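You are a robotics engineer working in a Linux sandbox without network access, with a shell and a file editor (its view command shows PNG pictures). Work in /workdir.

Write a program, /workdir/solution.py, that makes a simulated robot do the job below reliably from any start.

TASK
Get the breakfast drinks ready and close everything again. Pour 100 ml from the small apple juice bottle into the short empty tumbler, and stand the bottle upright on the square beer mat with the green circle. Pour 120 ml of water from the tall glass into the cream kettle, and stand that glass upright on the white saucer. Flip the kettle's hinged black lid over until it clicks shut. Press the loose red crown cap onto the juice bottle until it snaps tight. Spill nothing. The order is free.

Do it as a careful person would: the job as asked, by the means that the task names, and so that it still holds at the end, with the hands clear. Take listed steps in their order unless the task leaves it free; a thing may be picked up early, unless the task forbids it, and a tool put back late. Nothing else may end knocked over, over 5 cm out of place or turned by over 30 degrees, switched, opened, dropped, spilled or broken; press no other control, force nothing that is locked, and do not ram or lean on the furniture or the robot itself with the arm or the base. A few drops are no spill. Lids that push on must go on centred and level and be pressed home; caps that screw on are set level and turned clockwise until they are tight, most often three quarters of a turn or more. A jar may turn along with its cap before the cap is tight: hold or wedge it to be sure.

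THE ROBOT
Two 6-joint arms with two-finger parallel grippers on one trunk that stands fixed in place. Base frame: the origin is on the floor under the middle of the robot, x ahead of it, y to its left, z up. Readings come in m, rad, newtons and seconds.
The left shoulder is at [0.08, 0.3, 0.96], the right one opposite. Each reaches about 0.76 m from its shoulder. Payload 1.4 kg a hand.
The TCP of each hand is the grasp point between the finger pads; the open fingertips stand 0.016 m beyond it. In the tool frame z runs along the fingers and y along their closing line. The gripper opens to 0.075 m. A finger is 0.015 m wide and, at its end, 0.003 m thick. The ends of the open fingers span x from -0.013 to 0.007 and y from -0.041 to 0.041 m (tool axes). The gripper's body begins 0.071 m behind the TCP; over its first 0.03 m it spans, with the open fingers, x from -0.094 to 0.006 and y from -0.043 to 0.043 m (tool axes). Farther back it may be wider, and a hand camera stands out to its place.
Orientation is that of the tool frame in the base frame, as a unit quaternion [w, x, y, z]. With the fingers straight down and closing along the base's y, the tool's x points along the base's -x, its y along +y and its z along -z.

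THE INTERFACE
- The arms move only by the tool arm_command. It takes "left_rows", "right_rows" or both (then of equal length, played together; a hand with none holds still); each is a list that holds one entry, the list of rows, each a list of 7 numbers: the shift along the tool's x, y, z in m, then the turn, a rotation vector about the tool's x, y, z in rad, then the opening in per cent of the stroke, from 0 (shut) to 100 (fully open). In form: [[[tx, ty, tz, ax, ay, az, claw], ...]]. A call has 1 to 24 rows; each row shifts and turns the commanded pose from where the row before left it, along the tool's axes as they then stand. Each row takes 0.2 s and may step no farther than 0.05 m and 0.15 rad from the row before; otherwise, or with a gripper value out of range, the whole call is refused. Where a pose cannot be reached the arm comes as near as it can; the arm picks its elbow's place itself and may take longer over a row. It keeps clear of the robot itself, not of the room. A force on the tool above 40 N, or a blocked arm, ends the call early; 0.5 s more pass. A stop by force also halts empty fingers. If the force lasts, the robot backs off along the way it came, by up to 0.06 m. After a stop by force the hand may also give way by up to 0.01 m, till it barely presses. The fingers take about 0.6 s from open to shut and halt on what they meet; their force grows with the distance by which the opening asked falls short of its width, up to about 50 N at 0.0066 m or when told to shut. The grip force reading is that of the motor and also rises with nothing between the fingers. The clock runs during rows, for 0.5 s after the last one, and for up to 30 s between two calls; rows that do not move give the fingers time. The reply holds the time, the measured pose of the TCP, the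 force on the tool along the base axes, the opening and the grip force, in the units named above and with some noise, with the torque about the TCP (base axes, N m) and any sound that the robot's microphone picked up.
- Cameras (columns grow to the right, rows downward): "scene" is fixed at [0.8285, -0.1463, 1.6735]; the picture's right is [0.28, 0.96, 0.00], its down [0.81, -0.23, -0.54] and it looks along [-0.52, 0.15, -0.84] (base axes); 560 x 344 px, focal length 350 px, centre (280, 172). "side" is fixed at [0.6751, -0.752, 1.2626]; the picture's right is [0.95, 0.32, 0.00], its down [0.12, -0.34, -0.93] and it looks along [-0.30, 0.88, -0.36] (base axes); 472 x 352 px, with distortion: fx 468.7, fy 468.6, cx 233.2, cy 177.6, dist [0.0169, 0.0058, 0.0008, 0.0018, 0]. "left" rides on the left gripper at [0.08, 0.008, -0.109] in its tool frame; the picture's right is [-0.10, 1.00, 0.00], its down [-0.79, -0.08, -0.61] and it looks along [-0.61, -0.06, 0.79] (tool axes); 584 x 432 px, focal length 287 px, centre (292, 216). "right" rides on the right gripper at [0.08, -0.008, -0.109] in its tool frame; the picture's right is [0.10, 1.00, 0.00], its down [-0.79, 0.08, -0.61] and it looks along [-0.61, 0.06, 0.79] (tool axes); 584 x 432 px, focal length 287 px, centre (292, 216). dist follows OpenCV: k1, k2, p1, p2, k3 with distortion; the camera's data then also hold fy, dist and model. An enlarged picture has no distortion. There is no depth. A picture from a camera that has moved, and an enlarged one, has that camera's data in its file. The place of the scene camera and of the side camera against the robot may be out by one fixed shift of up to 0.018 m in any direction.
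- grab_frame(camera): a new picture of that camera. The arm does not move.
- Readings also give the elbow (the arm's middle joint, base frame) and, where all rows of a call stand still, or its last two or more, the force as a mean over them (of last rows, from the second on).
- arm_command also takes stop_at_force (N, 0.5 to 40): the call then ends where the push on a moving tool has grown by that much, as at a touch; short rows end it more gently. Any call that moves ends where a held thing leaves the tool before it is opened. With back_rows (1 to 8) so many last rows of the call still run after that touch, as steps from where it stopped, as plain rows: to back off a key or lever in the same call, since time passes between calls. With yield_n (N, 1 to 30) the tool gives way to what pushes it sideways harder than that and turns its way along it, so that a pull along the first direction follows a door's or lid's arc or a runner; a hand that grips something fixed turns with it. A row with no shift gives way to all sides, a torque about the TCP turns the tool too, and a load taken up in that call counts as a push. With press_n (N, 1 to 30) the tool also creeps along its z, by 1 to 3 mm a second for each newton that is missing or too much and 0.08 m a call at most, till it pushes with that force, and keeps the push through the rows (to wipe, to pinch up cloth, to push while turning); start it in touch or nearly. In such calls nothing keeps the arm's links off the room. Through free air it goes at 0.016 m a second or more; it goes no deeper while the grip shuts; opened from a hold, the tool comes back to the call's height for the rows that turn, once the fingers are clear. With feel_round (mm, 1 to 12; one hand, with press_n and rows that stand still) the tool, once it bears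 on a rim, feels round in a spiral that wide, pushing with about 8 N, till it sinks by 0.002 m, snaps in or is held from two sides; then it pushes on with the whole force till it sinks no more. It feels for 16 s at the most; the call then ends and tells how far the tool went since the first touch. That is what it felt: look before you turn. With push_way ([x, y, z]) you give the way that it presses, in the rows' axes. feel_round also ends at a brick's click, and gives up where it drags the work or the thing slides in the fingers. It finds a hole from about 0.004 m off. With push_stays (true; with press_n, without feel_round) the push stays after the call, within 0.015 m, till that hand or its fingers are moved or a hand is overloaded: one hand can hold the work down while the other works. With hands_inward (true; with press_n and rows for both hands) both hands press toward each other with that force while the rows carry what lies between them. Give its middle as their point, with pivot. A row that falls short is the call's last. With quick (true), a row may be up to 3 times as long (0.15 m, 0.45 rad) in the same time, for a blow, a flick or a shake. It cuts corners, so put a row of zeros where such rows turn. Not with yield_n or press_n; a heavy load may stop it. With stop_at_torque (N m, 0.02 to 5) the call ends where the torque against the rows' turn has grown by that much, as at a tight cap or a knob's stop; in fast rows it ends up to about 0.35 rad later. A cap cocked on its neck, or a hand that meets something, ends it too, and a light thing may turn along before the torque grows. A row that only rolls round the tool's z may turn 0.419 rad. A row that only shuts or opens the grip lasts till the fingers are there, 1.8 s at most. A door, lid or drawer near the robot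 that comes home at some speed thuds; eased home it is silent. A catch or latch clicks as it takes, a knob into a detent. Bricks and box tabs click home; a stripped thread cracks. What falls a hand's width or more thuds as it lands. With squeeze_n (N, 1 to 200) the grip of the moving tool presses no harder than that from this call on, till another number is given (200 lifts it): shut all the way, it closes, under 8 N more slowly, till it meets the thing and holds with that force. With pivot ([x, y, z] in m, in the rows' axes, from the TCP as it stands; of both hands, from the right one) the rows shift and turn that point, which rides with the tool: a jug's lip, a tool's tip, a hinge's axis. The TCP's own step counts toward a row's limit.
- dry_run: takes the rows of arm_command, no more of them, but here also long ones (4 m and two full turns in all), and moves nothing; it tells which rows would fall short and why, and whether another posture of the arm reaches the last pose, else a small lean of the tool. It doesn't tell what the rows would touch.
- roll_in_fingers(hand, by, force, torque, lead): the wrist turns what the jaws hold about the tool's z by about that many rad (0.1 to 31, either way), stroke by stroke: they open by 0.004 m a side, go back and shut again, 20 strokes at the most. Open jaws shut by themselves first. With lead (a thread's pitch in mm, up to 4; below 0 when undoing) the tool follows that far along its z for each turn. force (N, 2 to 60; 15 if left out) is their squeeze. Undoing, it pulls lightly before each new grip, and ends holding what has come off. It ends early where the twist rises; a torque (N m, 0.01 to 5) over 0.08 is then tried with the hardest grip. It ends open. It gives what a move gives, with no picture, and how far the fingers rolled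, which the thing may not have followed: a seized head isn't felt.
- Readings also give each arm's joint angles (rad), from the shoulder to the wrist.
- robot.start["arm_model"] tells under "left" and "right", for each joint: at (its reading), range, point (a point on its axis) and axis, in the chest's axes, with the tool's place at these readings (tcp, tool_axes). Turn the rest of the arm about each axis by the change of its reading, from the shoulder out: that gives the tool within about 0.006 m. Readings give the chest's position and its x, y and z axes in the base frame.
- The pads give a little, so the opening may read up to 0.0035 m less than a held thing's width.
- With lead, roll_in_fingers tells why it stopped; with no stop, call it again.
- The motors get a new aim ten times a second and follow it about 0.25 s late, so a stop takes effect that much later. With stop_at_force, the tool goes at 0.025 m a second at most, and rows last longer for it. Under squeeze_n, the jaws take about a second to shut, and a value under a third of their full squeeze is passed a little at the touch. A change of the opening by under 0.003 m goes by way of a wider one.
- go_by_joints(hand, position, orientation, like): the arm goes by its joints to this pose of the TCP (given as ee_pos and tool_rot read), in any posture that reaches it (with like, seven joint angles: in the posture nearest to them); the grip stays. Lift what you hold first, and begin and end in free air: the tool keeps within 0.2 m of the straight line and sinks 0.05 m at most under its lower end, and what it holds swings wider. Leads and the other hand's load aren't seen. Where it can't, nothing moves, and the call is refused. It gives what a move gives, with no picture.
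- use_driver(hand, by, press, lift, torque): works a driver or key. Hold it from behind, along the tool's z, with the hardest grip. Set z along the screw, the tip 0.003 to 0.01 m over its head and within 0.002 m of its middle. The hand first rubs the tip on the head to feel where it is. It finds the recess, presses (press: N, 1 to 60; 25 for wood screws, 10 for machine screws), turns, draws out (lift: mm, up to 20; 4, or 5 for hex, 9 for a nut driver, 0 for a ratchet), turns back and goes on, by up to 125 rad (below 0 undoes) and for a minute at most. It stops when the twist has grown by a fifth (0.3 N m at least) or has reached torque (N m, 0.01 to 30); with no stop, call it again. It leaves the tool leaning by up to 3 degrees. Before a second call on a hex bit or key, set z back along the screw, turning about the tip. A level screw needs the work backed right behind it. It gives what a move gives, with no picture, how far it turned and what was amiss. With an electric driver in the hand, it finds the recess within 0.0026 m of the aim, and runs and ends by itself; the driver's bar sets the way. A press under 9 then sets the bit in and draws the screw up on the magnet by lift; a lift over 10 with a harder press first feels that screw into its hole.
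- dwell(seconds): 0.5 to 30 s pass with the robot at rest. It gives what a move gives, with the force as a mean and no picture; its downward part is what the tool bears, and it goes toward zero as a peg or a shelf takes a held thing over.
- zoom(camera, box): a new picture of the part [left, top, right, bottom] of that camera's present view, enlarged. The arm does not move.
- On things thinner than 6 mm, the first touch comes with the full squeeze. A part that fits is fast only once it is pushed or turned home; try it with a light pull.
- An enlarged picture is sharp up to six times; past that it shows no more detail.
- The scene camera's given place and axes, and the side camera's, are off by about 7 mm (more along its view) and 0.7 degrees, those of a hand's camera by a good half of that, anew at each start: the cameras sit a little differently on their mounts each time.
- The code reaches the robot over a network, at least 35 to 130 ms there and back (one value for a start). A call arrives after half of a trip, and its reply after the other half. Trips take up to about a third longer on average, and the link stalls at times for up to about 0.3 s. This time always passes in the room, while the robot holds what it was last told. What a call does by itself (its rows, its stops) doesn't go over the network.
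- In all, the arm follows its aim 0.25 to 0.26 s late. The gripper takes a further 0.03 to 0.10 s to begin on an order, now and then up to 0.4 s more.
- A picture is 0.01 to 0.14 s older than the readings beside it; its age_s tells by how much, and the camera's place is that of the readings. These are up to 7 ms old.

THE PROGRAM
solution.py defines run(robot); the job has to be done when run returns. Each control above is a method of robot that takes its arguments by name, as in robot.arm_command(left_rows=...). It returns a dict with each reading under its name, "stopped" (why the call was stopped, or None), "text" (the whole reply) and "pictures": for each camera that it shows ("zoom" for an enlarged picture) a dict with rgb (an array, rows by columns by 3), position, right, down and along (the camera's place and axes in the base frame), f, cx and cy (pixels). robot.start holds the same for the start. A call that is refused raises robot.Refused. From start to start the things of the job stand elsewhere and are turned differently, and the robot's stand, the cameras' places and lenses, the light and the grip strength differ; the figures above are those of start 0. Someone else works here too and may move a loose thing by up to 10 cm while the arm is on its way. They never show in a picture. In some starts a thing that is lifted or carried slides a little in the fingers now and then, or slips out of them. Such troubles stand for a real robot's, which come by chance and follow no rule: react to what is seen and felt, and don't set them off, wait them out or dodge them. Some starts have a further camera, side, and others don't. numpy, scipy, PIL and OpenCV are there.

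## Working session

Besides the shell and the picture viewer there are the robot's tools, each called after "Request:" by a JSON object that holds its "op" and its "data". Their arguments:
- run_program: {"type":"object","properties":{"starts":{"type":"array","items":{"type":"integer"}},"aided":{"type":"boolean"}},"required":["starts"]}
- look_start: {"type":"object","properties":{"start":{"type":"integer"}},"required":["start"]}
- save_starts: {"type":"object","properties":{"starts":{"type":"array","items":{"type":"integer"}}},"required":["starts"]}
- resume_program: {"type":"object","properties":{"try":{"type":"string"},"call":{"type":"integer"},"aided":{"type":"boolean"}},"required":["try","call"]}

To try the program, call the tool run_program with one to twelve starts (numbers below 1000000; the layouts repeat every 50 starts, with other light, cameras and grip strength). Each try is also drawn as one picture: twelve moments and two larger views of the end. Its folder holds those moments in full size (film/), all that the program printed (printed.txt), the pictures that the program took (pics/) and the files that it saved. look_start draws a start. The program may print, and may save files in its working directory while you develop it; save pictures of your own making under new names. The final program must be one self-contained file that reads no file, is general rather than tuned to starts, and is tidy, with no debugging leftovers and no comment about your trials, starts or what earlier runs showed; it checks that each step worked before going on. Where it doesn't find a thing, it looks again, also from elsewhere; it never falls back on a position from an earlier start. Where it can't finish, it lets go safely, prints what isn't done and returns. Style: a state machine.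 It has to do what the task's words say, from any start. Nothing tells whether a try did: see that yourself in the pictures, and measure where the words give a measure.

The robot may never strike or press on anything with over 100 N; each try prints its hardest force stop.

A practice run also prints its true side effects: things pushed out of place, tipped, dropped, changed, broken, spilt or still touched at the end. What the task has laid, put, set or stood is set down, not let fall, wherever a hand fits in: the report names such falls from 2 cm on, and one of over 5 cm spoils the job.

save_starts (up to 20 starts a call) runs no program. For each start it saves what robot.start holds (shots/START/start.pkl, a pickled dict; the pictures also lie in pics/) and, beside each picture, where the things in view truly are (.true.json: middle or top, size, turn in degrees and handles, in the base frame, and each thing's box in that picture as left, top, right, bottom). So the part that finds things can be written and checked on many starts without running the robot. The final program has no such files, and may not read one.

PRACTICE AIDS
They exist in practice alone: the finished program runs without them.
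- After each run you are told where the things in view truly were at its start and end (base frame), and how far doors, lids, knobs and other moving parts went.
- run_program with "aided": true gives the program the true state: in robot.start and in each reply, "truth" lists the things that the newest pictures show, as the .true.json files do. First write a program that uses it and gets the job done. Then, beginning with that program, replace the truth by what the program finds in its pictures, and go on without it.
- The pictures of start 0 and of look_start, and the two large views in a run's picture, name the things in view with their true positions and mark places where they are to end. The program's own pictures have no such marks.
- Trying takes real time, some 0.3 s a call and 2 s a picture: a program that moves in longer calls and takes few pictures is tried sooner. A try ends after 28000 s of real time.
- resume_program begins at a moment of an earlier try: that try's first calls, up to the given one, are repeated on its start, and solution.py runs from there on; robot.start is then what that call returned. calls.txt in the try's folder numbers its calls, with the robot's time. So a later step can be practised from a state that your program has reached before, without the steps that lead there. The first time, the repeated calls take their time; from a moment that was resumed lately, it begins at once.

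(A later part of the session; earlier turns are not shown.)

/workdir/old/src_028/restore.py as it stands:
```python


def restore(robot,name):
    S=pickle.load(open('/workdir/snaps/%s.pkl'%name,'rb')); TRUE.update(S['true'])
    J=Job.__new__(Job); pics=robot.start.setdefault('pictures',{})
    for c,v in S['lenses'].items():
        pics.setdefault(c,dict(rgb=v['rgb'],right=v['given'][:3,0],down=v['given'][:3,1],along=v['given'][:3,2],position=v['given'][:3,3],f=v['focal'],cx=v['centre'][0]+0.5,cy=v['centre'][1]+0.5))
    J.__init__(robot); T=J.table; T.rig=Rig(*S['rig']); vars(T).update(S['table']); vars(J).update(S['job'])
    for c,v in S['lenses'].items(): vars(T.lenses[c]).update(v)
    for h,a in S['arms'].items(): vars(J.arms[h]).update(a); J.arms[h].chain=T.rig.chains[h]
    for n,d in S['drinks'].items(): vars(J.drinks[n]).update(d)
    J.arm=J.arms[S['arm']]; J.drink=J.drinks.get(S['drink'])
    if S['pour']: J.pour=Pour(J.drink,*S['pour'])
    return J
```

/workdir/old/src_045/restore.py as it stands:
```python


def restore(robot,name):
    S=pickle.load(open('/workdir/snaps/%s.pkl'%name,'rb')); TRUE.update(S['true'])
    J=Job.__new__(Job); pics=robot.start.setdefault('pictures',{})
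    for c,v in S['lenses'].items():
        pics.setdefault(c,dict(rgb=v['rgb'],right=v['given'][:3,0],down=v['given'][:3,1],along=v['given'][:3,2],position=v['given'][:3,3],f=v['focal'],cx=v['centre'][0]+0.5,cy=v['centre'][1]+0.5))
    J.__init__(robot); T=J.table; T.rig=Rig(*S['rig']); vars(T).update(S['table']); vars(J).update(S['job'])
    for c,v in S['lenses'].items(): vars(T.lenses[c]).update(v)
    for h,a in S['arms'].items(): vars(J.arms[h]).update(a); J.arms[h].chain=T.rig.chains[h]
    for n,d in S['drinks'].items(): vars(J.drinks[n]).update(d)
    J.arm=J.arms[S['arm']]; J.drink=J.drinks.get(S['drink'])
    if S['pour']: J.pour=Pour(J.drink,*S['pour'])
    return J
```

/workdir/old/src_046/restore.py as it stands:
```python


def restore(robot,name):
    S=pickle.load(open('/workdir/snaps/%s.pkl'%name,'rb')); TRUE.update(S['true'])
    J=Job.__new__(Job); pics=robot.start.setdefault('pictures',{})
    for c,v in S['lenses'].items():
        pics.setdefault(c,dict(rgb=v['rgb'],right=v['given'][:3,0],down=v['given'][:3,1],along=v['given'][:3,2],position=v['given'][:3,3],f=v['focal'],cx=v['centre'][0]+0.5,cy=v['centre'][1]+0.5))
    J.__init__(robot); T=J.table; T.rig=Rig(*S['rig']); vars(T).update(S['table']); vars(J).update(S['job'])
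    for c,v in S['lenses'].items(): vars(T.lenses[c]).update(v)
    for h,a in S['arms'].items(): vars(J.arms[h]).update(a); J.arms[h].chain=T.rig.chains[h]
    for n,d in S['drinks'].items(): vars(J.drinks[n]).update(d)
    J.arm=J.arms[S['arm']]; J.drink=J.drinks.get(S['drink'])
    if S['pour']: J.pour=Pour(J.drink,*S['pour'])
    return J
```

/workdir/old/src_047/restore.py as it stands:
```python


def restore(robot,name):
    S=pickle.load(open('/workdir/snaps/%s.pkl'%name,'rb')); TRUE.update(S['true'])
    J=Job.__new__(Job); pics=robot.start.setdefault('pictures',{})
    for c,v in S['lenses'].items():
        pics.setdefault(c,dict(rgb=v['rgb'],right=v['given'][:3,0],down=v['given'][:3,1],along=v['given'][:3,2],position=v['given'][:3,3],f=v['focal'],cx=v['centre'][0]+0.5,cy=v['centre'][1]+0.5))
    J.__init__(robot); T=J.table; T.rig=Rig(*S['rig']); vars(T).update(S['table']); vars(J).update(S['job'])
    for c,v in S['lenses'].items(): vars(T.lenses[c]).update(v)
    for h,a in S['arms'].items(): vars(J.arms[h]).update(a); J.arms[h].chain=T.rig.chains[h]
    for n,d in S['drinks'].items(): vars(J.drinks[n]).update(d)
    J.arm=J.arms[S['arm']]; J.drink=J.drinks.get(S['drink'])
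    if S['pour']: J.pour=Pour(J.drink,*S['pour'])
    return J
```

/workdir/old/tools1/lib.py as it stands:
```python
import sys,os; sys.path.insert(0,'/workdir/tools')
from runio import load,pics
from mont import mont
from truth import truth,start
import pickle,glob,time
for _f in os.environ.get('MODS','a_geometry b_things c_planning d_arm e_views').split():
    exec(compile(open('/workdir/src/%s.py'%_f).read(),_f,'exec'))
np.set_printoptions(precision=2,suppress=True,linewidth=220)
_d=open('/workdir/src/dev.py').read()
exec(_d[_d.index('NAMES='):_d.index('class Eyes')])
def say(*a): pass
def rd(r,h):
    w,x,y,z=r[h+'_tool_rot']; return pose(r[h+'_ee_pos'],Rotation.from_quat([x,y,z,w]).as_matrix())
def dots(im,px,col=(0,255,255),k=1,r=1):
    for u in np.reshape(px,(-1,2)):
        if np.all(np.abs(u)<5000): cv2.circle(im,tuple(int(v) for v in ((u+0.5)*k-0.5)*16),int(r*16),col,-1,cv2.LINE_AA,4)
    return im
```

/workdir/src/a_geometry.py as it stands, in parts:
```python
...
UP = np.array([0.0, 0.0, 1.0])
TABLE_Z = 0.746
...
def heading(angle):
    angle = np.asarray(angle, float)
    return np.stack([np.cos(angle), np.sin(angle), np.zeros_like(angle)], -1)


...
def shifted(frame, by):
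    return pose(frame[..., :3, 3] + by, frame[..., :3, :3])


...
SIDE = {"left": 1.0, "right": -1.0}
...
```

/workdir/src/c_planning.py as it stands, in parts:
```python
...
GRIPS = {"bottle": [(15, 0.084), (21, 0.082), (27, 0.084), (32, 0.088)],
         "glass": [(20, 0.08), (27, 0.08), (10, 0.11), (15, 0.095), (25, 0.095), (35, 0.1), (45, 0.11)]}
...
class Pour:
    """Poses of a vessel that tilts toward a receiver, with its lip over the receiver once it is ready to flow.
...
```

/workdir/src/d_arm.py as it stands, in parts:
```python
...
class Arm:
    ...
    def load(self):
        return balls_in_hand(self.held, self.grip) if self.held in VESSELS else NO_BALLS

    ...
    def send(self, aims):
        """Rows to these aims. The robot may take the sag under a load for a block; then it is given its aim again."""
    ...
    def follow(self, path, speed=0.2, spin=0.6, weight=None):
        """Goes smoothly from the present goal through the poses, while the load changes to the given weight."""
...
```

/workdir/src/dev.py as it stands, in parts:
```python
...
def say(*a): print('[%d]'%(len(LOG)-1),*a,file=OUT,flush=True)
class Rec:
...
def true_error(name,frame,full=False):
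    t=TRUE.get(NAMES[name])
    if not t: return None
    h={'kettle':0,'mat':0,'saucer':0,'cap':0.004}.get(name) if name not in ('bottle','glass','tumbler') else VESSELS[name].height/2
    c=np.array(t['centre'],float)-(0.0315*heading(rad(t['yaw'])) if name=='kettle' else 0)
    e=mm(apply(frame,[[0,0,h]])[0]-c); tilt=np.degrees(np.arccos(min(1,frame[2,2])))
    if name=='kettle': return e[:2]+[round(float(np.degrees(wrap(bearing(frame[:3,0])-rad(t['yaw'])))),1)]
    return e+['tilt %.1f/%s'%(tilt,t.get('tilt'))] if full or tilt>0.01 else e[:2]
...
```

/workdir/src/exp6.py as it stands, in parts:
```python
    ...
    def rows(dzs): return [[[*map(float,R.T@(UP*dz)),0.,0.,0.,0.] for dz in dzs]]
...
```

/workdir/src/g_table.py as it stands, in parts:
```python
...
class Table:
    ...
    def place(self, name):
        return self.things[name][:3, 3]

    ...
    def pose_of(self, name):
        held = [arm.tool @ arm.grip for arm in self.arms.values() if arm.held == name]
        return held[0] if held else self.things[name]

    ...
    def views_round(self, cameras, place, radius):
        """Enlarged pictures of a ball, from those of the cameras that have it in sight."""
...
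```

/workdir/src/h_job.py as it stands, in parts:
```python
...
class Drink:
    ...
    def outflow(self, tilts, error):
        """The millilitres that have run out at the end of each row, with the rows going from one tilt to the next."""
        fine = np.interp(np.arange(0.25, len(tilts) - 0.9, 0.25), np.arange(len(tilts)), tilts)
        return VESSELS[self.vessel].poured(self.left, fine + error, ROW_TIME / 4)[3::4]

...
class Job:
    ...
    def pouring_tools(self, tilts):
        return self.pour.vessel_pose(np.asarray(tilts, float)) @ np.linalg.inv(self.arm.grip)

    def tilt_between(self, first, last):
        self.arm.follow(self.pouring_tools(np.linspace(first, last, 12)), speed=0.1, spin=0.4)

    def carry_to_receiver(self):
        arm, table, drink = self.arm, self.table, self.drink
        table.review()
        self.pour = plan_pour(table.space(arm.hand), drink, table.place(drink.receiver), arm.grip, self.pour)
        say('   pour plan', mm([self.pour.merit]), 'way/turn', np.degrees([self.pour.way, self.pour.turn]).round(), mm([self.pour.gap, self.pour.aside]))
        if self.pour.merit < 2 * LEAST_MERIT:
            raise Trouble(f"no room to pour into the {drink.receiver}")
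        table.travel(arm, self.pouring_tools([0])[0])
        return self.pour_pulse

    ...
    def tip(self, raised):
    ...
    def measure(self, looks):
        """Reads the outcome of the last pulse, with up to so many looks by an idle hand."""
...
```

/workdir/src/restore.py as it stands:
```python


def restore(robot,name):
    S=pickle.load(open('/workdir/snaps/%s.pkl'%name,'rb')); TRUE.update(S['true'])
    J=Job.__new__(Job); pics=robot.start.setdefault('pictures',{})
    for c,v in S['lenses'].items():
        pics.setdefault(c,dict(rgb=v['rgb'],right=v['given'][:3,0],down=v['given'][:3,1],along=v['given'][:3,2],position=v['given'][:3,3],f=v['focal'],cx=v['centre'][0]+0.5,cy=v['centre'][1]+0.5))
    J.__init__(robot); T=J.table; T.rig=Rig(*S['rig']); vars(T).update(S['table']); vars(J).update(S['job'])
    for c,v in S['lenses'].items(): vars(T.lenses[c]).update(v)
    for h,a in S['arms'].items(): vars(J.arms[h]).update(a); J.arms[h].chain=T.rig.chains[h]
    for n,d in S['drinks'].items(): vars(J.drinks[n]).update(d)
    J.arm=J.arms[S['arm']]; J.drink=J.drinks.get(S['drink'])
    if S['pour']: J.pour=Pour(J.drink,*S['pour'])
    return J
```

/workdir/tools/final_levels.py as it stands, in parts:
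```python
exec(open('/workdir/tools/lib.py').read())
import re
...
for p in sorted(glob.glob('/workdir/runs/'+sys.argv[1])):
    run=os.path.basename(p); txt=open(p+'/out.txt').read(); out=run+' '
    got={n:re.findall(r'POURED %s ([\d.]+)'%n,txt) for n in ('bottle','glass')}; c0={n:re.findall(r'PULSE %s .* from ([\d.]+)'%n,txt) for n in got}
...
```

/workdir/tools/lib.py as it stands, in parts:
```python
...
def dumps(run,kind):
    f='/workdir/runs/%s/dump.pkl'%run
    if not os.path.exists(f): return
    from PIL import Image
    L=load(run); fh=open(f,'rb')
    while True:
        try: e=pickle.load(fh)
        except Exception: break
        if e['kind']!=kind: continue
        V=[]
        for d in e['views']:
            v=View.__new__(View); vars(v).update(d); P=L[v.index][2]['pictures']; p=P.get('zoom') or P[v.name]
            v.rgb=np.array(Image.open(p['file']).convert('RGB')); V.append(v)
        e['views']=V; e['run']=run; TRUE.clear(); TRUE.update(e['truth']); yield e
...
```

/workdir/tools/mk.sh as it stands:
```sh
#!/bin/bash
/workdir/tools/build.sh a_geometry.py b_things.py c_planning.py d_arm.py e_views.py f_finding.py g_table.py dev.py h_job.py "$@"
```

View /workdir/view/m.png

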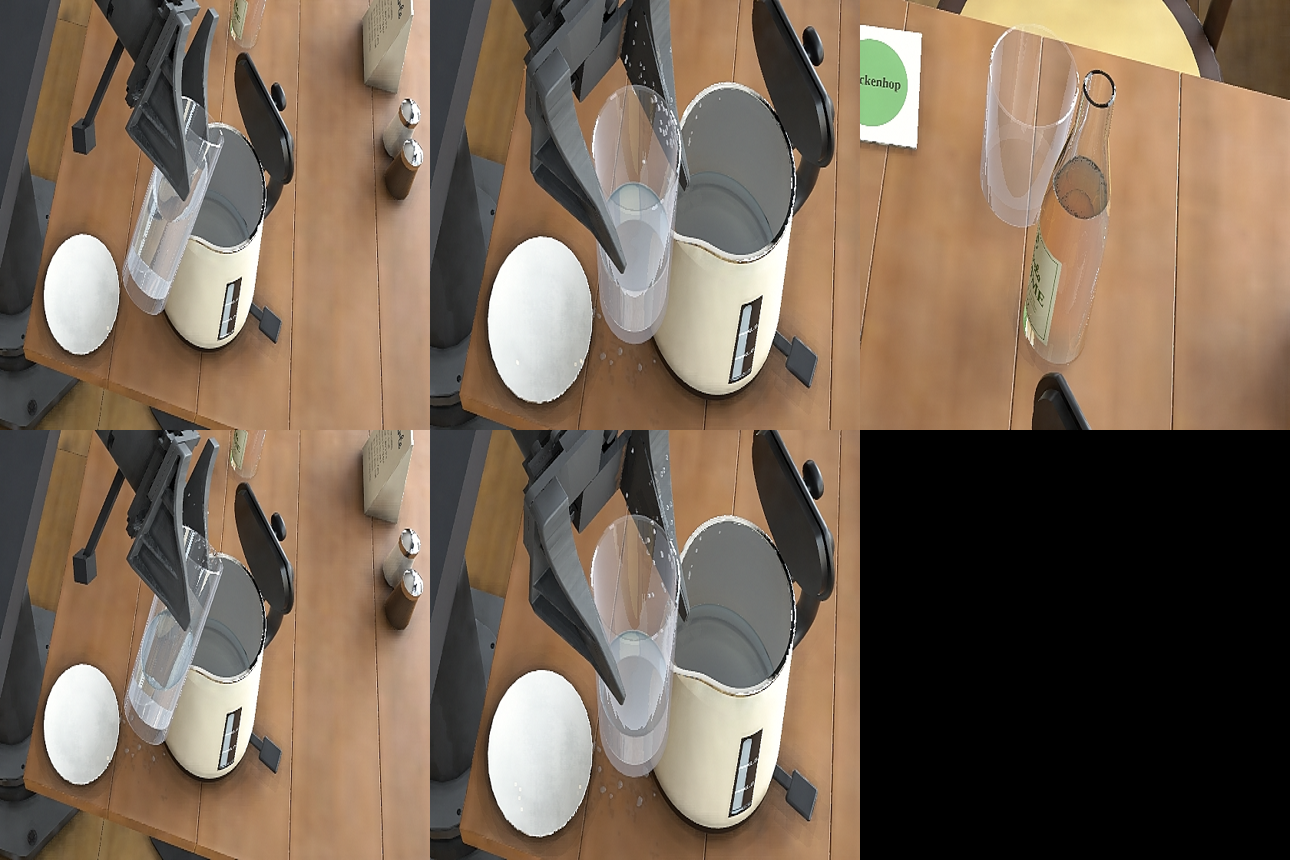

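```bash
cd /workdir && cat > /tmp/g1.py <<'EOF'
exec(open('/workdir/tools/lib.py').read())
from PIL import Image
import glob
ims=[]
for pat in sys.argv[1:]:
  for r in sorted(glob.glob('/workdir/runs/'+pat)):
    run=r.split('/')[-1]; L=open(r+'/out.txt').read().split('\n')
    pulses=[i for i,l in enumerate(L) if 'PULSE glass' in l]
    if not pulses: continue
    plan=[l for l in L[:pulses[0]] if 'pour plan' in l][-1]; last=int(L[pulses[-1]][1:L[pulses[-1]].index(']')])
    gp=[l for l in L[:pulses[0]] if 'plan glass' in l][-1].split()
    E=[e for e in dumps(run,'grip') if e['name']=='glass' and e['call']>last]
    if not E: continue
    e=E[0]; v=e['views'][0]; im=cv2.resize(v.rgb[:,100:460],(400,382)); cv2.putText(im,'%s %s p%s %s'%(run[9:],gp[3][0],gp[-1],plan[plan.index('turn')+5:]),(5,370),0,0.55,(0,255,255),2); ims.append(im)
ims+=[ims[0]*0]*(-len(ims)%4)
Image.fromarray(np.vstack([np.hstack(ims[k:k+4]) for k in range(0,len(ims),4)])).save('/workdir/view/m.png')
EOF
OMP_NUM_THREADS=1 python3 /tmp/g1.py '048_*'
```

```text
(no output)
```

View /workdir/view/m.png

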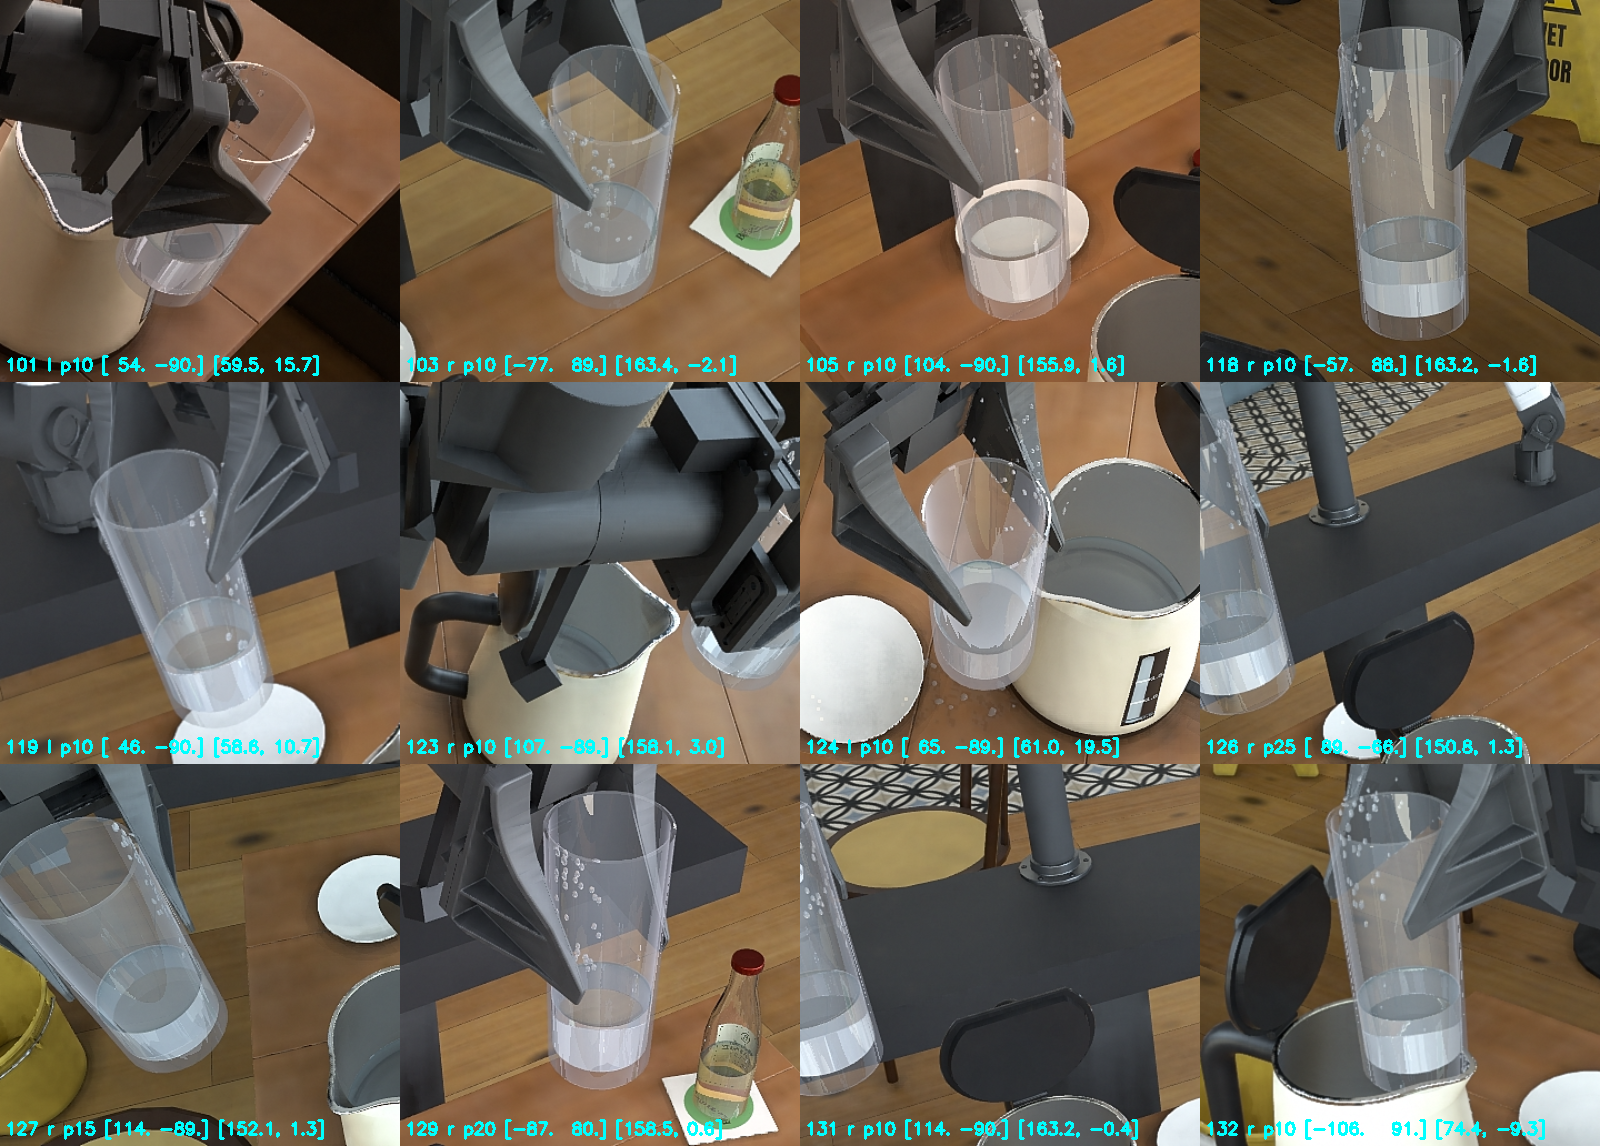

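```bash
cd /workdir && cat src/exp14.py src/exp16.py | cut -c1-220; OMP_NUM_THREADS=1 python3 tools/probe.py 048_start124 78; ls runs/048_start124/pics | head -5; ls runs/048_start132/pics | head -5
```

```text
def run(robot):
    arm=Arm(robot,'right'); arm.opening=0.0
    d=Drink("glass", "kettle", "saucer", 120, 90, rad(54), rad(85),content=193.3)
    K=np.array([0.590,-0.181,TABLE_Z])
    P=Pour(d,K,np.array([rad(88),rad(-89),0.1571,-0.0045,-0.0033,0]))
    arm.hold('glass',np.linalg.inv(arm.tool)@P.vessel_pose(np.array(d.ready_tilt))); arm.weight=d.weight
    arm.aim=arm.aims_for(arm.goal[None],[arm.weight])[0]
    P=Pour(d,K,np.array([rad(88),rad(TURN),GAP,-0.018,-0.0033,0]))
    tools=lambda t:P.vessel_pose(rad(np.array(t,float)))@np.linalg.inv(arm.grip)
    arm.follow(tools([54]),speed=0.05,spin=0.2)
    def z(n=1):
        for _ in range(n): robot.zoom(camera='scene',box=[151,137,334,292])
    def go(t): arm.send(arm.aims_for(tools(t),[arm.weight]*len(t)))
    SCRIPT(go,z,arm)
    arm.follow(tools(np.linspace(42,0,12)),speed=0.1,spin=0.4)
    robot.zoom(camera='scene',box=[116,121,248,252]); robot.zoom(camera='scene',box=[177,163,356,342])
TURN,GAP=-70,0.15
def SCRIPT(go,z,arm):
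    def look():
        arm.rest(1.0); robot.zoom(camera='scene',box=[116,121,248,252]); robot.zoom(camera='scene',box=[177,163,356,342])
    robot=arm.robot
    go(np.interp(np.arange(1,24),[0,12,18,23],[54,77.8,77.8,42])); z()
    go(np.linspace(42,0,12)[1:]); look(); go(np.linspace(0,60,14)[1:]); go([63,65,66]); arm.rest(0.5)
    go(np.interp(np.arange(1,24),[0,12,18,23],[66,80.2,80.2,42])); z()


def run(robot):
    robot=Rec(robot); J=restore(robot,SNAP); arm,T,d=J.arm,J.table,J.drink
    def z(): T.views_round(['scene'],T.place(d.receiver)+0.04*UP,0.1 if d.vessel=='bottle' else 0.2)
    raised=d.ready_tilt-Pour.LOWERING
    J.pour.place=J.pour.place+AHEAD*heading(J.pour.way); arm.follow(J.pouring_tools([d.start_tilt]),speed=0.03)
    for k in range(N):
        if k: J.tilt_between(0,raised); J.tip(raised)
        else: J.tip(d.start_tilt)
        J.tilt_between(raised,0); z(); e=d.poured+d.outflow(d.pulse,d.tilt_error)[-1]; J.measure(0)
        if d.unmeasured: d.poured,d.pulse=e,None
SNAP='026_start15_69'; AHEAD=-0.018; N=2
saved ['f', 'send', 'tip', 'pour_pulse', 'run', 'probe', '<module>', 'J']
000_left.json
000_left.png
000_right.json
000_right.png
000_scene.json
000_left.json
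000_left.png
000_right.json
000_right.png
000_scene.json
```

```bash
cd /workdir && cat > src/exp17.py <<'EOF'


def run(robot):
    robot=Rec(robot); J=restore(robot,SNAP); arm,T,d=J.arm,J.table,J.drink
    aims=pickle.load(open('/workdir/snaps/%s.pkl'%SNAP,'rb'))['frames']['send']['aims']
    def z():
        lip=T.place('kettle')+0.23*UP
        T.views_round(['scene'],lip,0.11); robot.grab_frame(camera=arm.hand)
        say('glass err',true_error('glass',T.pose_of('glass'),True),'kettle',true_error('kettle',T.things['kettle']))
    z()
    for a,b in ((1,6),(6,17),(17,20),(20,len(aims))):
        arm.send(aims[a:b]); z()
SNAP='048_start124_78'
EOF
tools/mk.sh restore.py exp17.py
```

```text
(no output)
```

Request:
{"op": "resume_program", "data": {"try": "048_start124", "call": 77, "aided": true}}

```text
start 124: the program ran to its end; ended at 142 s after 16 calls; force stops 0; side effects: cocktail glass tipped; cocktail glass is still touched; picture: runs/049_start124/film.png
truly, at the start (base frame, m): apple juice bottle middle [0.513, 0.165, 0.841], turned -83.0 degrees; whisky tumbler middle [0.469, 0.264, 0.79], turned -121.0 degrees; beer mat middle [0.321, 0.31, 0.747], turned 6.0 degrees; highball glass middle [0.389, 0.13, 0.821], turned -178.0 degrees; kettle middle [0.499, -0.134, 0.844], turned 41.0 degrees; left saucer middle [0.287, -0.221, 0.753], turned -87.0 degrees; kettle lid middle [0.515, -0.119, 1.002], turned to 81.8 degrees (shut 0.0, open 82.0); kettle switch middle [0.58, -0.191, 0.768], turned to 0.0 degrees (shut 0.0, open 14.0); crown cap middle [0.3, 0.11, 0.75], turned 90.0 degrees; table menu middle [0.77, 0.19, 0.816], turned -90.0 degrees
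truly, at the end (base frame, m): apple juice bottle middle [0.513, 0.165, 0.841], turned -83.0 degrees; whisky tumbler middle [0.469, 0.264, 0.79], turned -121.0 degrees; beer mat middle [0.321, 0.31, 0.747], turned 6.0 degrees; highball glass middle [0.413, -0.231, 1.024], turned -140.0 degrees; kettle middle [0.499, -0.134, 0.844], turned 41.0 degrees; left saucer middle [0.287, -0.221, 0.753], turned -87.0 degrees; kettle lid middle [0.515, -0.119, 1.002], turned to 81.8 degrees (shut 0.0, open 82.0); kettle switch middle [0.58, -0.191, 0.768], turned to 0.0 degrees (shut 0.0, open 14.0)
truly, parts that move: kettle lid turns from 0 (shut) to 82 (open) degrees: 81.8 at the start, 81.8 to 81.8 on the way, 81.8 at the end; kettle switch turns from 0 (shut) to 14 (open) degrees: 0 at the start, 0 to 0 on the way, 0 at the end
```

```bash
cd /workdir && cat runs/049_start124/out.txt | cut -c1-150; cat > /tmp/w3.py <<'EOF'
exec(open('/workdir/tools/lib.py').read())
from PIL import Image
run=sys.argv[1]; L=load(run); rows={}
for e in L[1:]:
    for k,p in e[2]['pictures'].items(): rows.setdefault(k,[]).append(np.array(Image.open(p['file']).convert('RGB')))
W=int(sys.argv[2]); a=int(sys.argv[3]) if len(sys.argv)>3 else 0
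out=[np.hstack([cv2.resize(i[:,(i.shape[1]-i.shape[0])//2:][:,:i.shape[0]],(W,W)) for i in r[a:]]) for r in rows.values()]
n=max(o.shape[1] for o in out); Image.fromarray(np.vstack([np.pad(o,((0,0),(0,n-o.shape[1]),(0,0))) for o in out])).save('/workdir/view/m.png')
EOF
python3 /tmp/w3.py 049_start124 400 1
```

```text
[2] glass err [7.2, 5.0, 3.8, 'tilt 54.6/53'] kettle [-1.8, -4.1, 1.2]
[3]    REPLY arm_command stopped in row 5 (left hand): the arm was blocked; the commanded pose is now the measured one ['stopped in row 5 (left hand):
[3]    !!! MOVED highball glass [0.409, -0.217, 0.964] [0.413, -0.224, 0.994] go_by_joints
[6] glass err [8.1, 5.2, 4.8, 'tilt 68.6/67'] kettle [-1.8, -4.1, 1.2]
[9] glass err [7.4, 4.9, 3.5, 'tilt 77.7/76'] kettle [-1.8, -4.1, 1.2]
[10]    REPLY arm_command stopped in row 3 (left hand): the arm was blocked; the commanded pose is now the measured one ['stopped in row 3 (left hand)
[13] glass err [7.2, 4.2, 4.9, 'tilt 70.2/69'] kettle [-1.8, -4.1, 1.2]
[13]    !!! MOVED highball glass [0.415, -0.224, 0.991] [0.413, -0.231, 1.024] arm_command
[16] glass err [7.2, 4.3, 6.5, 'tilt 42.2/41'] kettle [-1.8, -4.1, 1.2]
```

View /workdir/view/m.png

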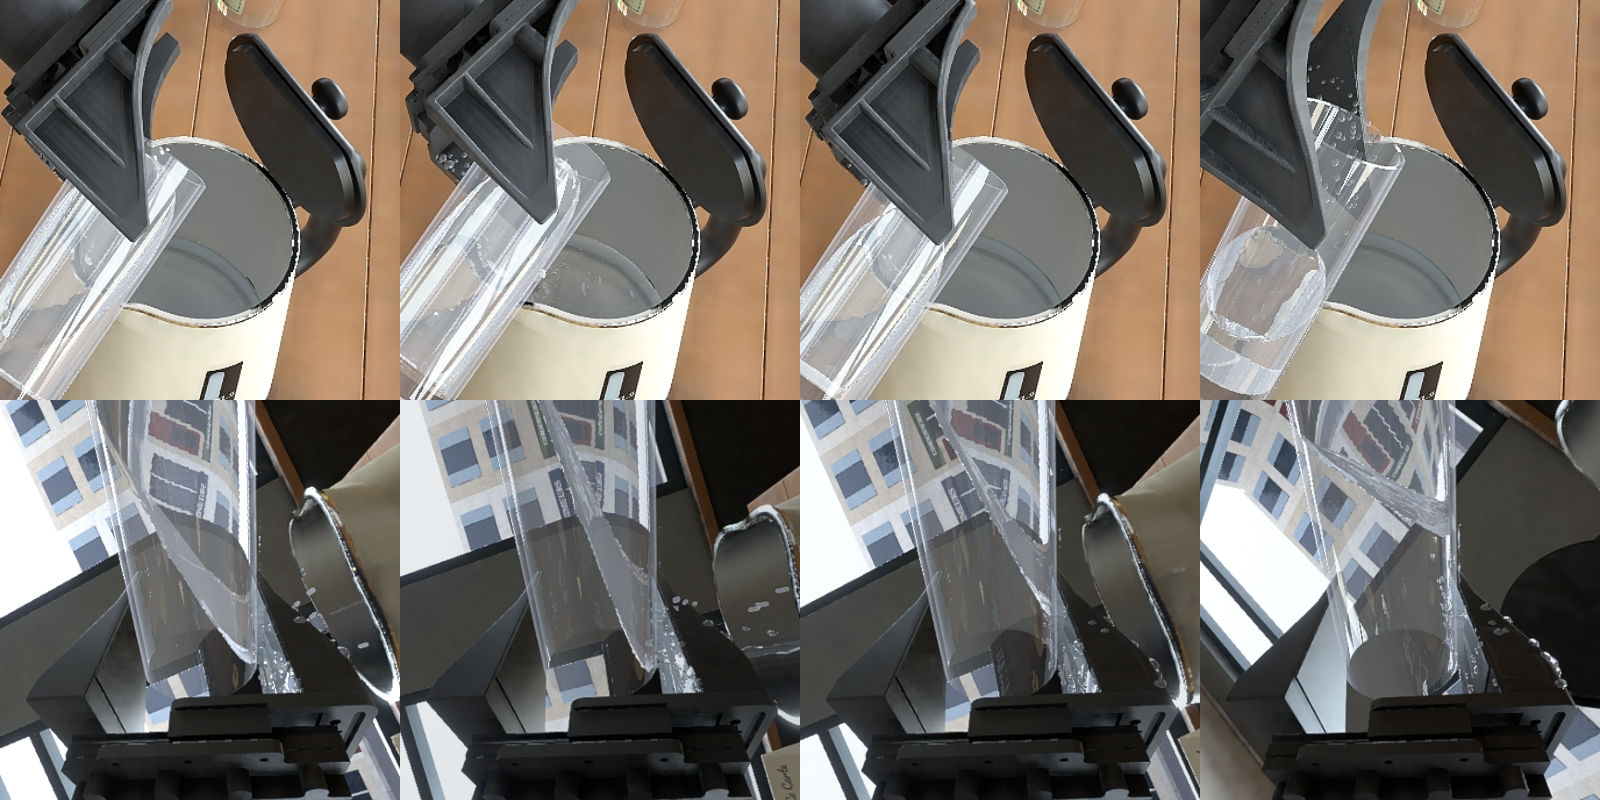

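```bash
cd /workdir && grep -E "STATE take_vessel" runs/048_start124/out.txt runs/048_start132/out.txt; cat > src/exp18.py <<'EOF'


def run(robot):
    robot=Rec(robot); J=restore(robot,SNAP); T=J.table
    SETUP(J)
    state=J.take_vessel
    while state.__name__ not in ('carry_to_stand','clear_hands') or J.drink.unmeasured:
        say('STATE',state.__name__); name=state.__name__
        state=state()
        if name=='pour_pulse':
            robot.grab_frame(camera=J.arm.hand); T.views_round(['scene'],T.place('kettle')+0.12*UP,0.2)
SNAP='048_start124_51'
def SETUP(J): GRIPS['glass']=[(15,0.095)]
EOF
OMP_NUM_THREADS=1 python3 tools/probe.py 048_start124 51; tools/mk.sh restore.py exp18.py
```

```text
runs/048_start124/out.txt:[50] STATE take_vessel glass t 89.8
runs/048_start124/out.txt:[166] STATE take_vessel bottle t 250.1
runs/048_start132/out.txt:[47] STATE take_vessel glass t 84.1
runs/048_start132/out.txt:[77] STATE take_vessel glass t 135.8
runs/048_start132/out.txt:[105] STATE take_vessel glass t 174.6
runs/048_start132/out.txt:[203] STATE take_vessel bottle t 292.0
saved ['f', 'views_round', 'close_views', 'confirm', 'take_vessel', 'run', 'probe', '<module>', 'J']
```

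Request:
{"op": "resume_program", "data": {"try": "048_start124", "call": 50, "aided": true}}

```text
start 124: the program ran to its end; ended at 201 s after 87 calls; force stops 0; side effects: none; picture: runs/050_start124/film.png
truly, at the start (base frame, m): apple juice bottle middle [0.513, 0.165, 0.841], turned -83.0 degrees; whisky tumbler middle [0.469, 0.264, 0.79], turned -121.0 degrees; beer mat middle [0.321, 0.31, 0.747], turned 6.0 degrees; highball glass middle [0.389, 0.13, 0.821], turned -178.0 degrees; kettle middle [0.499, -0.134, 0.844], turned 41.0 degrees; left saucer middle [0.287, -0.221, 0.753], turned -87.0 degrees; kettle lid middle [0.515, -0.119, 1.002], turned to 81.8 degrees (shut 0.0, open 82.0); kettle switch middle [0.58, -0.191, 0.768], turned to 0.0 degrees (shut 0.0, open 14.0); crown cap middle [0.3, 0.11, 0.75], turned 90.0 degrees; table menu middle [0.77, 0.19, 0.816], turned -90.0 degrees
truly, at the end (base frame, m): apple juice bottle middle [0.513, 0.165, 0.841], turned -83.0 degrees; whisky tumbler middle [0.469, 0.264, 0.79], turned -121.0 degrees; beer mat middle [0.321, 0.31, 0.747], turned 6.0 degrees; highball glass middle [0.287, -0.228, 0.828], turned 176.0 degrees; kettle middle [0.499, -0.134, 0.844], turned 41.0 degrees; left saucer middle [0.287, -0.221, 0.753], turned -87.0 degrees; kettle lid middle [0.515, -0.119, 1.002], turned to 81.8 degrees (shut 0.0, open 82.0); kettle switch middle [0.58, -0.191, 0.768], turned to 0.0 degrees (shut 0.0, open 14.0); crown cap middle [0.3, 0.11, 0.75], turned 90.0 degrees
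truly, parts that move: kettle lid turns from 0 (shut) to 82 (open) degrees: 81.8 at the start, 81.8 to 81.8 on the way, 81.8 at the end; kettle switch turns from 0 (shut) to 14 (open) degrees: 0 at the start, 0 to 0 on the way, 0 at the end
```

```bash
cd /workdir && grep -E "plan|PULSE|POURED|grip | ready|TROUBLE|grasp|lift 0.06" runs/050_start124/out.txt | grep -v "before ready" | cut -c1-150; cat > /tmp/w4.py <<'EOF'
exec(open('/workdir/tools/lib.py').read())
from PIL import Image
ims=[]
for run in sys.argv[1:]:
    L=load(run); row=[]
    for i,e in enumerate(L[1:-1],1):
        if e[0]=='grab_frame' and e[1]['camera'] in SIDE and L[i+1][0]=='zoom':
            a=np.array(Image.open(e[2]['pictures'][e[1]['camera']]['file']).convert('RGB'))[150:400,150:450]
            b=np.array(Image.open(L[i+1][2]['pictures']['zoom']['file']).convert('RGB'))
            row+=[cv2.resize(a,(400,333)),cv2.resize(b[:,(b.shape[1]-b.shape[0])//2:][:,:b.shape[0]],(333,333))]
    row=np.hstack(row[:2]+row[-2:]); cv2.putText(row,run,(5,20),0,0.6,(255,255,0),2); ims.append(row)
Image.fromarray(np.vstack(ims)).save('/workdir/view/m.png')
EOF
python3 /tmp/w4.py 050_start124
```

```text
[1]    plan glass left [28.1] [4.8, 0.0, 93.7] pitch 15
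[11]    grasp glass width 0.0592 tool err [0.7, 0.4, 0.3]
[16]       lift 0.06 borne 3.8 of 4.7 tool err [0.5, 0.1, 0.9] true err [1.8, 0.3, -0.4, 'tilt 0.5/1']
[17]       grip glass  swing 0 slide 0 q 0.65 seen 0.91 err [1.8, 0.3, -0.4, 'tilt 0.5/1']
[20]    pour plan [28.2] way/turn [ 67. -89.] [63.2, 21.5]
[29]    ready: tool err [0.0, -0.2, 2.9] tilt miss 0.31 true err [6.4, 5.7, 4.4, 'tilt 54.3/53']
[29]    PULSE glass start 54.0 peak 78.88 rows 23 error 0.00 expect 90.0 from 196.9
[33]       grip glass  swing -2 slide 0 q 0.24 seen 0.88 err [6.5, 4.1, 8.5, 'tilt 2.7/6']
[40]    stand plan [30.3]
[42]       grip glass  swing -2 slide 0 q 0.62 seen 0.85 err [3.4, -0.5, 7.7, 'tilt 2.2/5']
[47]    POURED glass 79.9 (expected 90.0) error now -0.92
[50]    pour plan [24.2] way/turn [ 60. -86.] [86.8, 22.5]
[61]    ready: tool err [-0.3, -0.2, -1.6] tilt miss 0.35 true err [8.0, 6.5, 5.4, 'tilt 65.7/64']
[61]    PULSE glass start 65.3 peak 83.29 rows 14 error -0.92 expect 40.1 from 117.0
[64]       grip glass  swing -2 slide 0 q 0.39 seen 0.92 err [6.8, 4.0, 8.1, 'tilt 1.0/4']
[71]    stand plan [28.8]
[73]       grip glass  swing -2 slide 0 q 0.62 seen 0.84 err [2.9, -0.3, 7.6, 'tilt 0.3/4']
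[78]    POURED glass 124.1 (expected 120.0) error now -0.72
```

View /workdir/view/m.png

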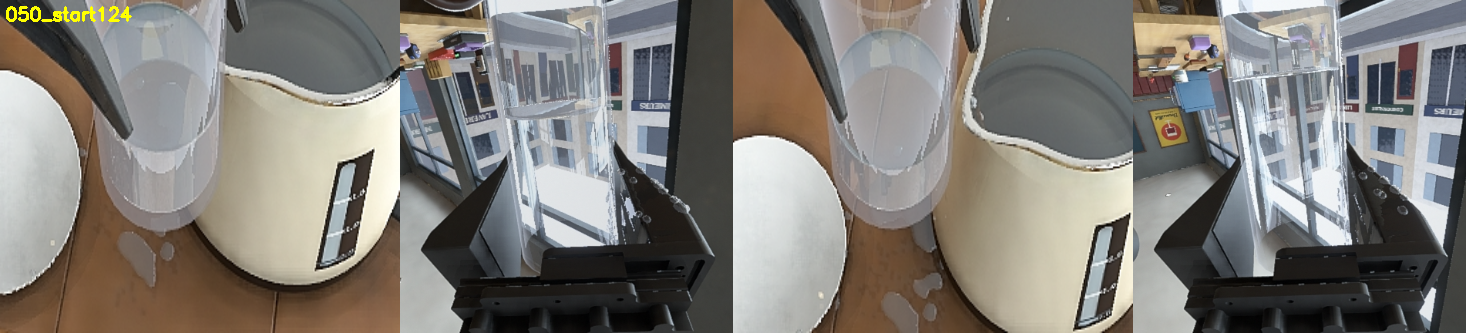

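```bash
cd /workdir && cat > src/exp19.py <<'EOF'


def run(robot):
    robot=Rec(robot); J=restore(robot,SNAP); arm,T,d=J.arm,J.table,J.drink
    d.pulses,d.pulse=0,None; arm.goal,arm.weight=J.pouring_tools([d.start_tilt])[0],d.weight
    P=J.pour; P.place=P.place+AHEAD*heading(P.way)+ASIDE*heading(P.way+np.pi/2)+UP*0.01
    arm.follow(J.pouring_tools([d.start_tilt]),speed=0.03)
    raised=d.ready_tilt-Pour.LOWERING
    def z():
        home=arm.goal; arm.follow([shifted(home,[0,0.1,0.05])]); T.views_round(['scene'],np.array([0.41,-0.23,TABLE_Z]),0.09)
        e=d.poured+d.outflow(d.pulse,d.tilt_error)[-1]; J.measure(1)
        if d.unmeasured: d.poured,d.pulse=e,None
        arm.follow([home])
    SETUP(J,d)
    for k in range(N):
        if k: J.tilt_between(0,raised); J.tip(raised)
        else: J.tip(d.start_tilt)
        say('pulse',np.degrees(d.pulse).round(1))
        J.tilt_between(raised,0); z()
SNAP='048_start124_78'; AHEAD=-0.02; ASIDE=-0.02; N=2
def SETUP(J,d): pass
EOF
tools/mk.sh restore.py exp19.py; cat > /tmp/w5.py <<'EOF'
exec(open('/workdir/tools/lib.py').read())
from PIL import Image
rows=[]
for run in sys.argv[1:]:
    L=load(run); row=[]
    for i,e in enumerate(L[1:-1],1):
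        if e[0]=='zoom' and L[i+1][0]=='dwell':
            b=np.array(Image.open(e[2]['pictures']['zoom']['file']).convert('RGB')); row+=[cv2.resize(b[:,(b.shape[1]-b.shape[0])//2:][:,:b.shape[0]],(300,300))]
    row=np.vstack((row+[row[0]*0])[:2]); cv2.putText(row,run,(5,20),0,0.6,(255,255,0),2); rows.append(row)
Image.fromarray(np.hstack(rows)).save('/workdir/view/m.png')
EOF
cat tools/runio.py
```

```text
import pickle,glob,json,os,re,sys
import numpy as np, cv2
from PIL import Image
sys.path.insert(0,'/workdir/src')
def load(run):
    """list of (index,name,kw,reply) with rgb attached to pictures"""
    d=run if os.path.isdir(run) else '/workdir/runs/'+run
    L=[];fh=open(d+'/log.pkl','rb')
    while True:
        try: e=pickle.load(fh)
        except Exception: break
        L+=e if isinstance(e,list) else [e]
    files=sorted(f for f in glob.glob(d+'/pics/*.png') if re.match(r'\d+_(left|right|scene|side|zoom)\.png',os.path.basename(f)))
    files.sort(key=lambda f:int(os.path.basename(f).split('_')[0]))
    out=[];state={}
    first=[f for f in files if os.path.basename(f).startswith('000_')]; rest=[f for f in files if f not in first]
    k=0
    for i,(name,kw,rep,dt) in enumerate(L):
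        state.update({a:b for a,b in rep.items() if a not in('pictures','truth')})
        for c,p in rep['pictures'].items():
            if name=='start': f=d+'/pics/000_%s.png'%c
            else:
                f=rest[k] if k<len(rest) else None; k+=1
            p['file']=f; p['cam']=kw.get('camera',c); p['state']=dict(state); p['truth']=rep.get('truth'); p['i']=i; p['zoom']=(c=='zoom')
        out.append((name,kw,rep))
    return out
def pics(run,cam=None):
    P=[]
    for name,kw,rep in load(run):
        for c,p in rep['pictures'].items():
            if (cam is None or p['cam']==cam) and p['file'] and os.path.exists(p['file']):
                p['rgb']=np.array(Image.open(p['file']).convert('RGB')); P.append(p)
    return P
def axes(p):
    M=np.array([p['right'],p['down'],p['along']]); U,_,V=np.linalg.svd(M); return U@V
def proj(p,X):
    c=(np.asarray(X)-p['position'])@axes(p).T
    return np.stack([p['cx']+p['f']*c[...,0]/c[...,2],p['cy']+p['f']*c[...,1]/c[...,2]],-1)
```

Request:
{"op": "resume_program", "data": {"try": "048_start124", "call": 77, "aided": true}}

```text
start 124: the program ran to its end; ended at 170 s after 25 calls; force stops 0; side effects: cocktail glass is still touched; picture: runs/051_start124/film.png
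truly, at the start (base frame, m): apple juice bottle middle [0.513, 0.165, 0.841], turned -83.0 degrees; whisky tumbler middle [0.469, 0.264, 0.79], turned -121.0 degrees; beer mat middle [0.321, 0.31, 0.747], turned 6.0 degrees; highball glass middle [0.389, 0.13, 0.821], turned -178.0 degrees; kettle middle [0.499, -0.134, 0.844], turned 41.0 degrees; left saucer middle [0.287, -0.221, 0.753], turned -87.0 degrees; kettle lid middle [0.515, -0.119, 1.002], turned to 81.8 degrees (shut 0.0, open 82.0); kettle switch middle [0.58, -0.191, 0.768], turned to 0.0 degrees (shut 0.0, open 14.0); crown cap middle [0.3, 0.11, 0.75], turned 90.0 degrees; table menu middle [0.77, 0.19, 0.816], turned -90.0 degrees
truly, at the end (base frame, m): apple juice bottle middle [0.513, 0.165, 0.841], turned -83.0 degrees; whisky tumbler middle [0.469, 0.264, 0.79], turned -121.0 degrees; beer mat middle [0.321, 0.31, 0.747], turned 6.0 degrees; highball glass middle [0.397, -0.297, 1.077], turned -148.0 degrees; kettle middle [0.499, -0.134, 0.844], turned 41.0 degrees; left saucer middle [0.287, -0.221, 0.753], turned -87.0 degrees; kettle lid middle [0.515, -0.119, 1.002], turned to 81.8 degrees (shut 0.0, open 82.0); kettle switch middle [0.58, -0.191, 0.768], turned to 0.0 degrees (shut 0.0, open 14.0)
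truly, parts that move: kettle lid turns from 0 (shut) to 82 (open) degrees: 81.8 at the start, 81.8 to 81.8 on the way, 81.8 at the end; kettle switch turns from 0 (shut) to 14 (open) degrees: 0 at the start, 0 to 0 on the way, 0 at the end
```

```bash
cd /workdir && grep -E "pulse|PULSE|POURED| ready|REPLY" runs/051_start124/out.txt | cut -c1-200; ls runs/051_start124/pics/*.png; python3 - <<'EOF'
import sys; sys.path.insert(0,'tools')
from runio import load
print([(i,e[0],list(e[2]['pictures'])) for i,e in enumerate(load('051_start124')) if e[2]['pictures']])
EOF
```

```text
[1]    before ready: tool err [0.2, 1.4, -1.6] tilt miss 0.50
[2]    ready: tool err [0.5, 0.8, -0.6] tilt miss 0.41 true err [6.0, 4.0, 3.9, 'tilt 54.4/53']
[2]    PULSE glass start 54.0 peak 78.88 rows 23 error 0.00 expect 90.0 from 196.9
[3] pulse [54.  58.3 62.5 66.8 67.9 69.  70.  70.9 71.8 72.6 73.4 74.1 74.8 75.5 76.2 76.9 77.5 78.2 78.9 71.5 64.1 56.8 49.4 42. ]
[8]    POURED glass 78.2 (expected 90.0) error now -1.08
[10]    REPLY arm_command stopped in row 12 (left hand): the arm was blocked; the commanded pose is now the measured one ['stopped in row 12 (left hand): the arm was blocked; the commanded pose is now
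[17]    before ready: tool err [0.4, -1.1, -4.3] tilt miss -0.67
[18]    ready: tool err [-0.4, -1.0, -3.7] tilt miss -0.19 true err [7.2, 5.3, 5.3, 'tilt 65.1/64']
[18]    PULSE glass start 65.3 peak 83.57 rows 14 error -1.08 expect 41.8 from 118.7
[19] pulse [65.3 69.8 74.3 78.8 79.6 80.4 81.2 82.  82.8 83.6 75.3 66.9 58.6 50.3 42. ]
[24]    POURED glass 120.7 (expected 120.0) error now -1.05
runs/051_start124/pics/104_zoom.png
runs/051_start124/pics/106_zoom.png
runs/051_start124/pics/123_zoom.png
runs/051_start124/pics/125_zoom.png
[(6, 'zoom', ['zoom']), (8, 'zoom', ['zoom']), (22, 'zoom', ['zoom']), (24, 'zoom', ['zoom'])]
```

```bash
cd /workdir && sed -i "s/    first=\[f for f in files if os.path.basename(f).startswith('000_')\]; rest=\[f for f in files if f not in first\]/&/" tools/runio.py; python3 /tmp/w5.py 051_start124
```

```text
(no output)
```

View /workdir/view/m.png

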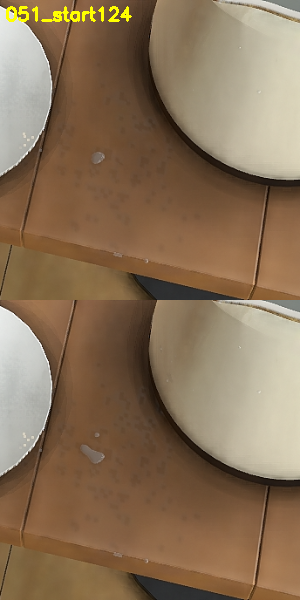

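```bash
cd /workdir && cat > /tmp/v.sh <<'EOF'
#!/bin/bash
# usage: v.sh "constants line" "setup body"
cd /workdir; python3 - "$1" "$2" <<'PY'
import sys,re
s=open('src/exp19.py').read(); s=s[:s.index("SNAP='")]+sys.argv[1]+"\ndef SETUP(J,d): "+sys.argv[2]+"\n"; open('src/exp19.py','w').write(s)
PY
tools/mk.sh restore.py exp19.py
EOF
chmod +x /tmp/v.sh; sed -i 's/np.array(\[0.41,-0.23,TABLE_Z\]),0.09/np.array([0.41,-0.19,TABLE_Z]),0.12/; s/shifted(home,\[0,0.1,0.05\])/shifted(home,[0,0.2,0.07])/' src/exp19.py; /tmp/v.sh "SNAP='048_start124_78'; AHEAD=0; ASIDE=0.006; N=2" "pass"
```

```text
(no output)
```

Request:
{"op": "resume_program", "data": {"try": "048_start124", "call": 77, "aided": true}}

```text
start 124: the program ran to its end; ended at 171 s after 24 calls; force stops 0; side effects: cocktail glass is still touched; picture: runs/052_start124/film.png
truly, at the start (base frame, m): apple juice bottle middle [0.513, 0.165, 0.841], turned -83.0 degrees; whisky tumbler middle [0.469, 0.264, 0.79], turned -121.0 degrees; beer mat middle [0.321, 0.31, 0.747], turned 6.0 degrees; highball glass middle [0.389, 0.13, 0.821], turned -178.0 degrees; kettle middle [0.499, -0.134, 0.844], turned 41.0 degrees; left saucer middle [0.287, -0.221, 0.753], turned -87.0 degrees; kettle lid middle [0.515, -0.119, 1.002], turned to 81.8 degrees (shut 0.0, open 82.0); kettle switch middle [0.58, -0.191, 0.768], turned to 0.0 degrees (shut 0.0, open 14.0); crown cap middle [0.3, 0.11, 0.75], turned 90.0 degrees; table menu middle [0.77, 0.19, 0.816], turned -90.0 degrees
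truly, at the end (base frame, m): apple juice bottle middle [0.513, 0.165, 0.841], turned -83.0 degrees; whisky tumbler middle [0.469, 0.264, 0.79], turned -121.0 degrees; beer mat middle [0.321, 0.31, 0.747], turned 6.0 degrees; highball glass middle [0.385, -0.277, 1.089], turned -146.0 degrees; kettle middle [0.499, -0.134, 0.844], turned 41.0 degrees; left saucer middle [0.287, -0.221, 0.753], turned -87.0 degrees; kettle lid middle [0.515, -0.119, 1.002], turned to 81.8 degrees (shut 0.0, open 82.0); kettle switch middle [0.58, -0.191, 0.768], turned to 0.0 degrees (shut 0.0, open 14.0)
truly, parts that move: kettle lid turns from 0 (shut) to 82 (open) degrees: 81.8 at the start, 81.8 to 81.8 on the way, 81.8 at the end; kettle switch turns from 0 (shut) to 14 (open) degrees: 0 at the start, 0 to 0 on the way, 0 at the end
```

```bash
/tmp/v.sh "SNAP='048_start124_78'; AHEAD=0; ASIDE=0.006; N=2" "d.tilt_error=rad(-1.3)"
```

```text
(no output)
```

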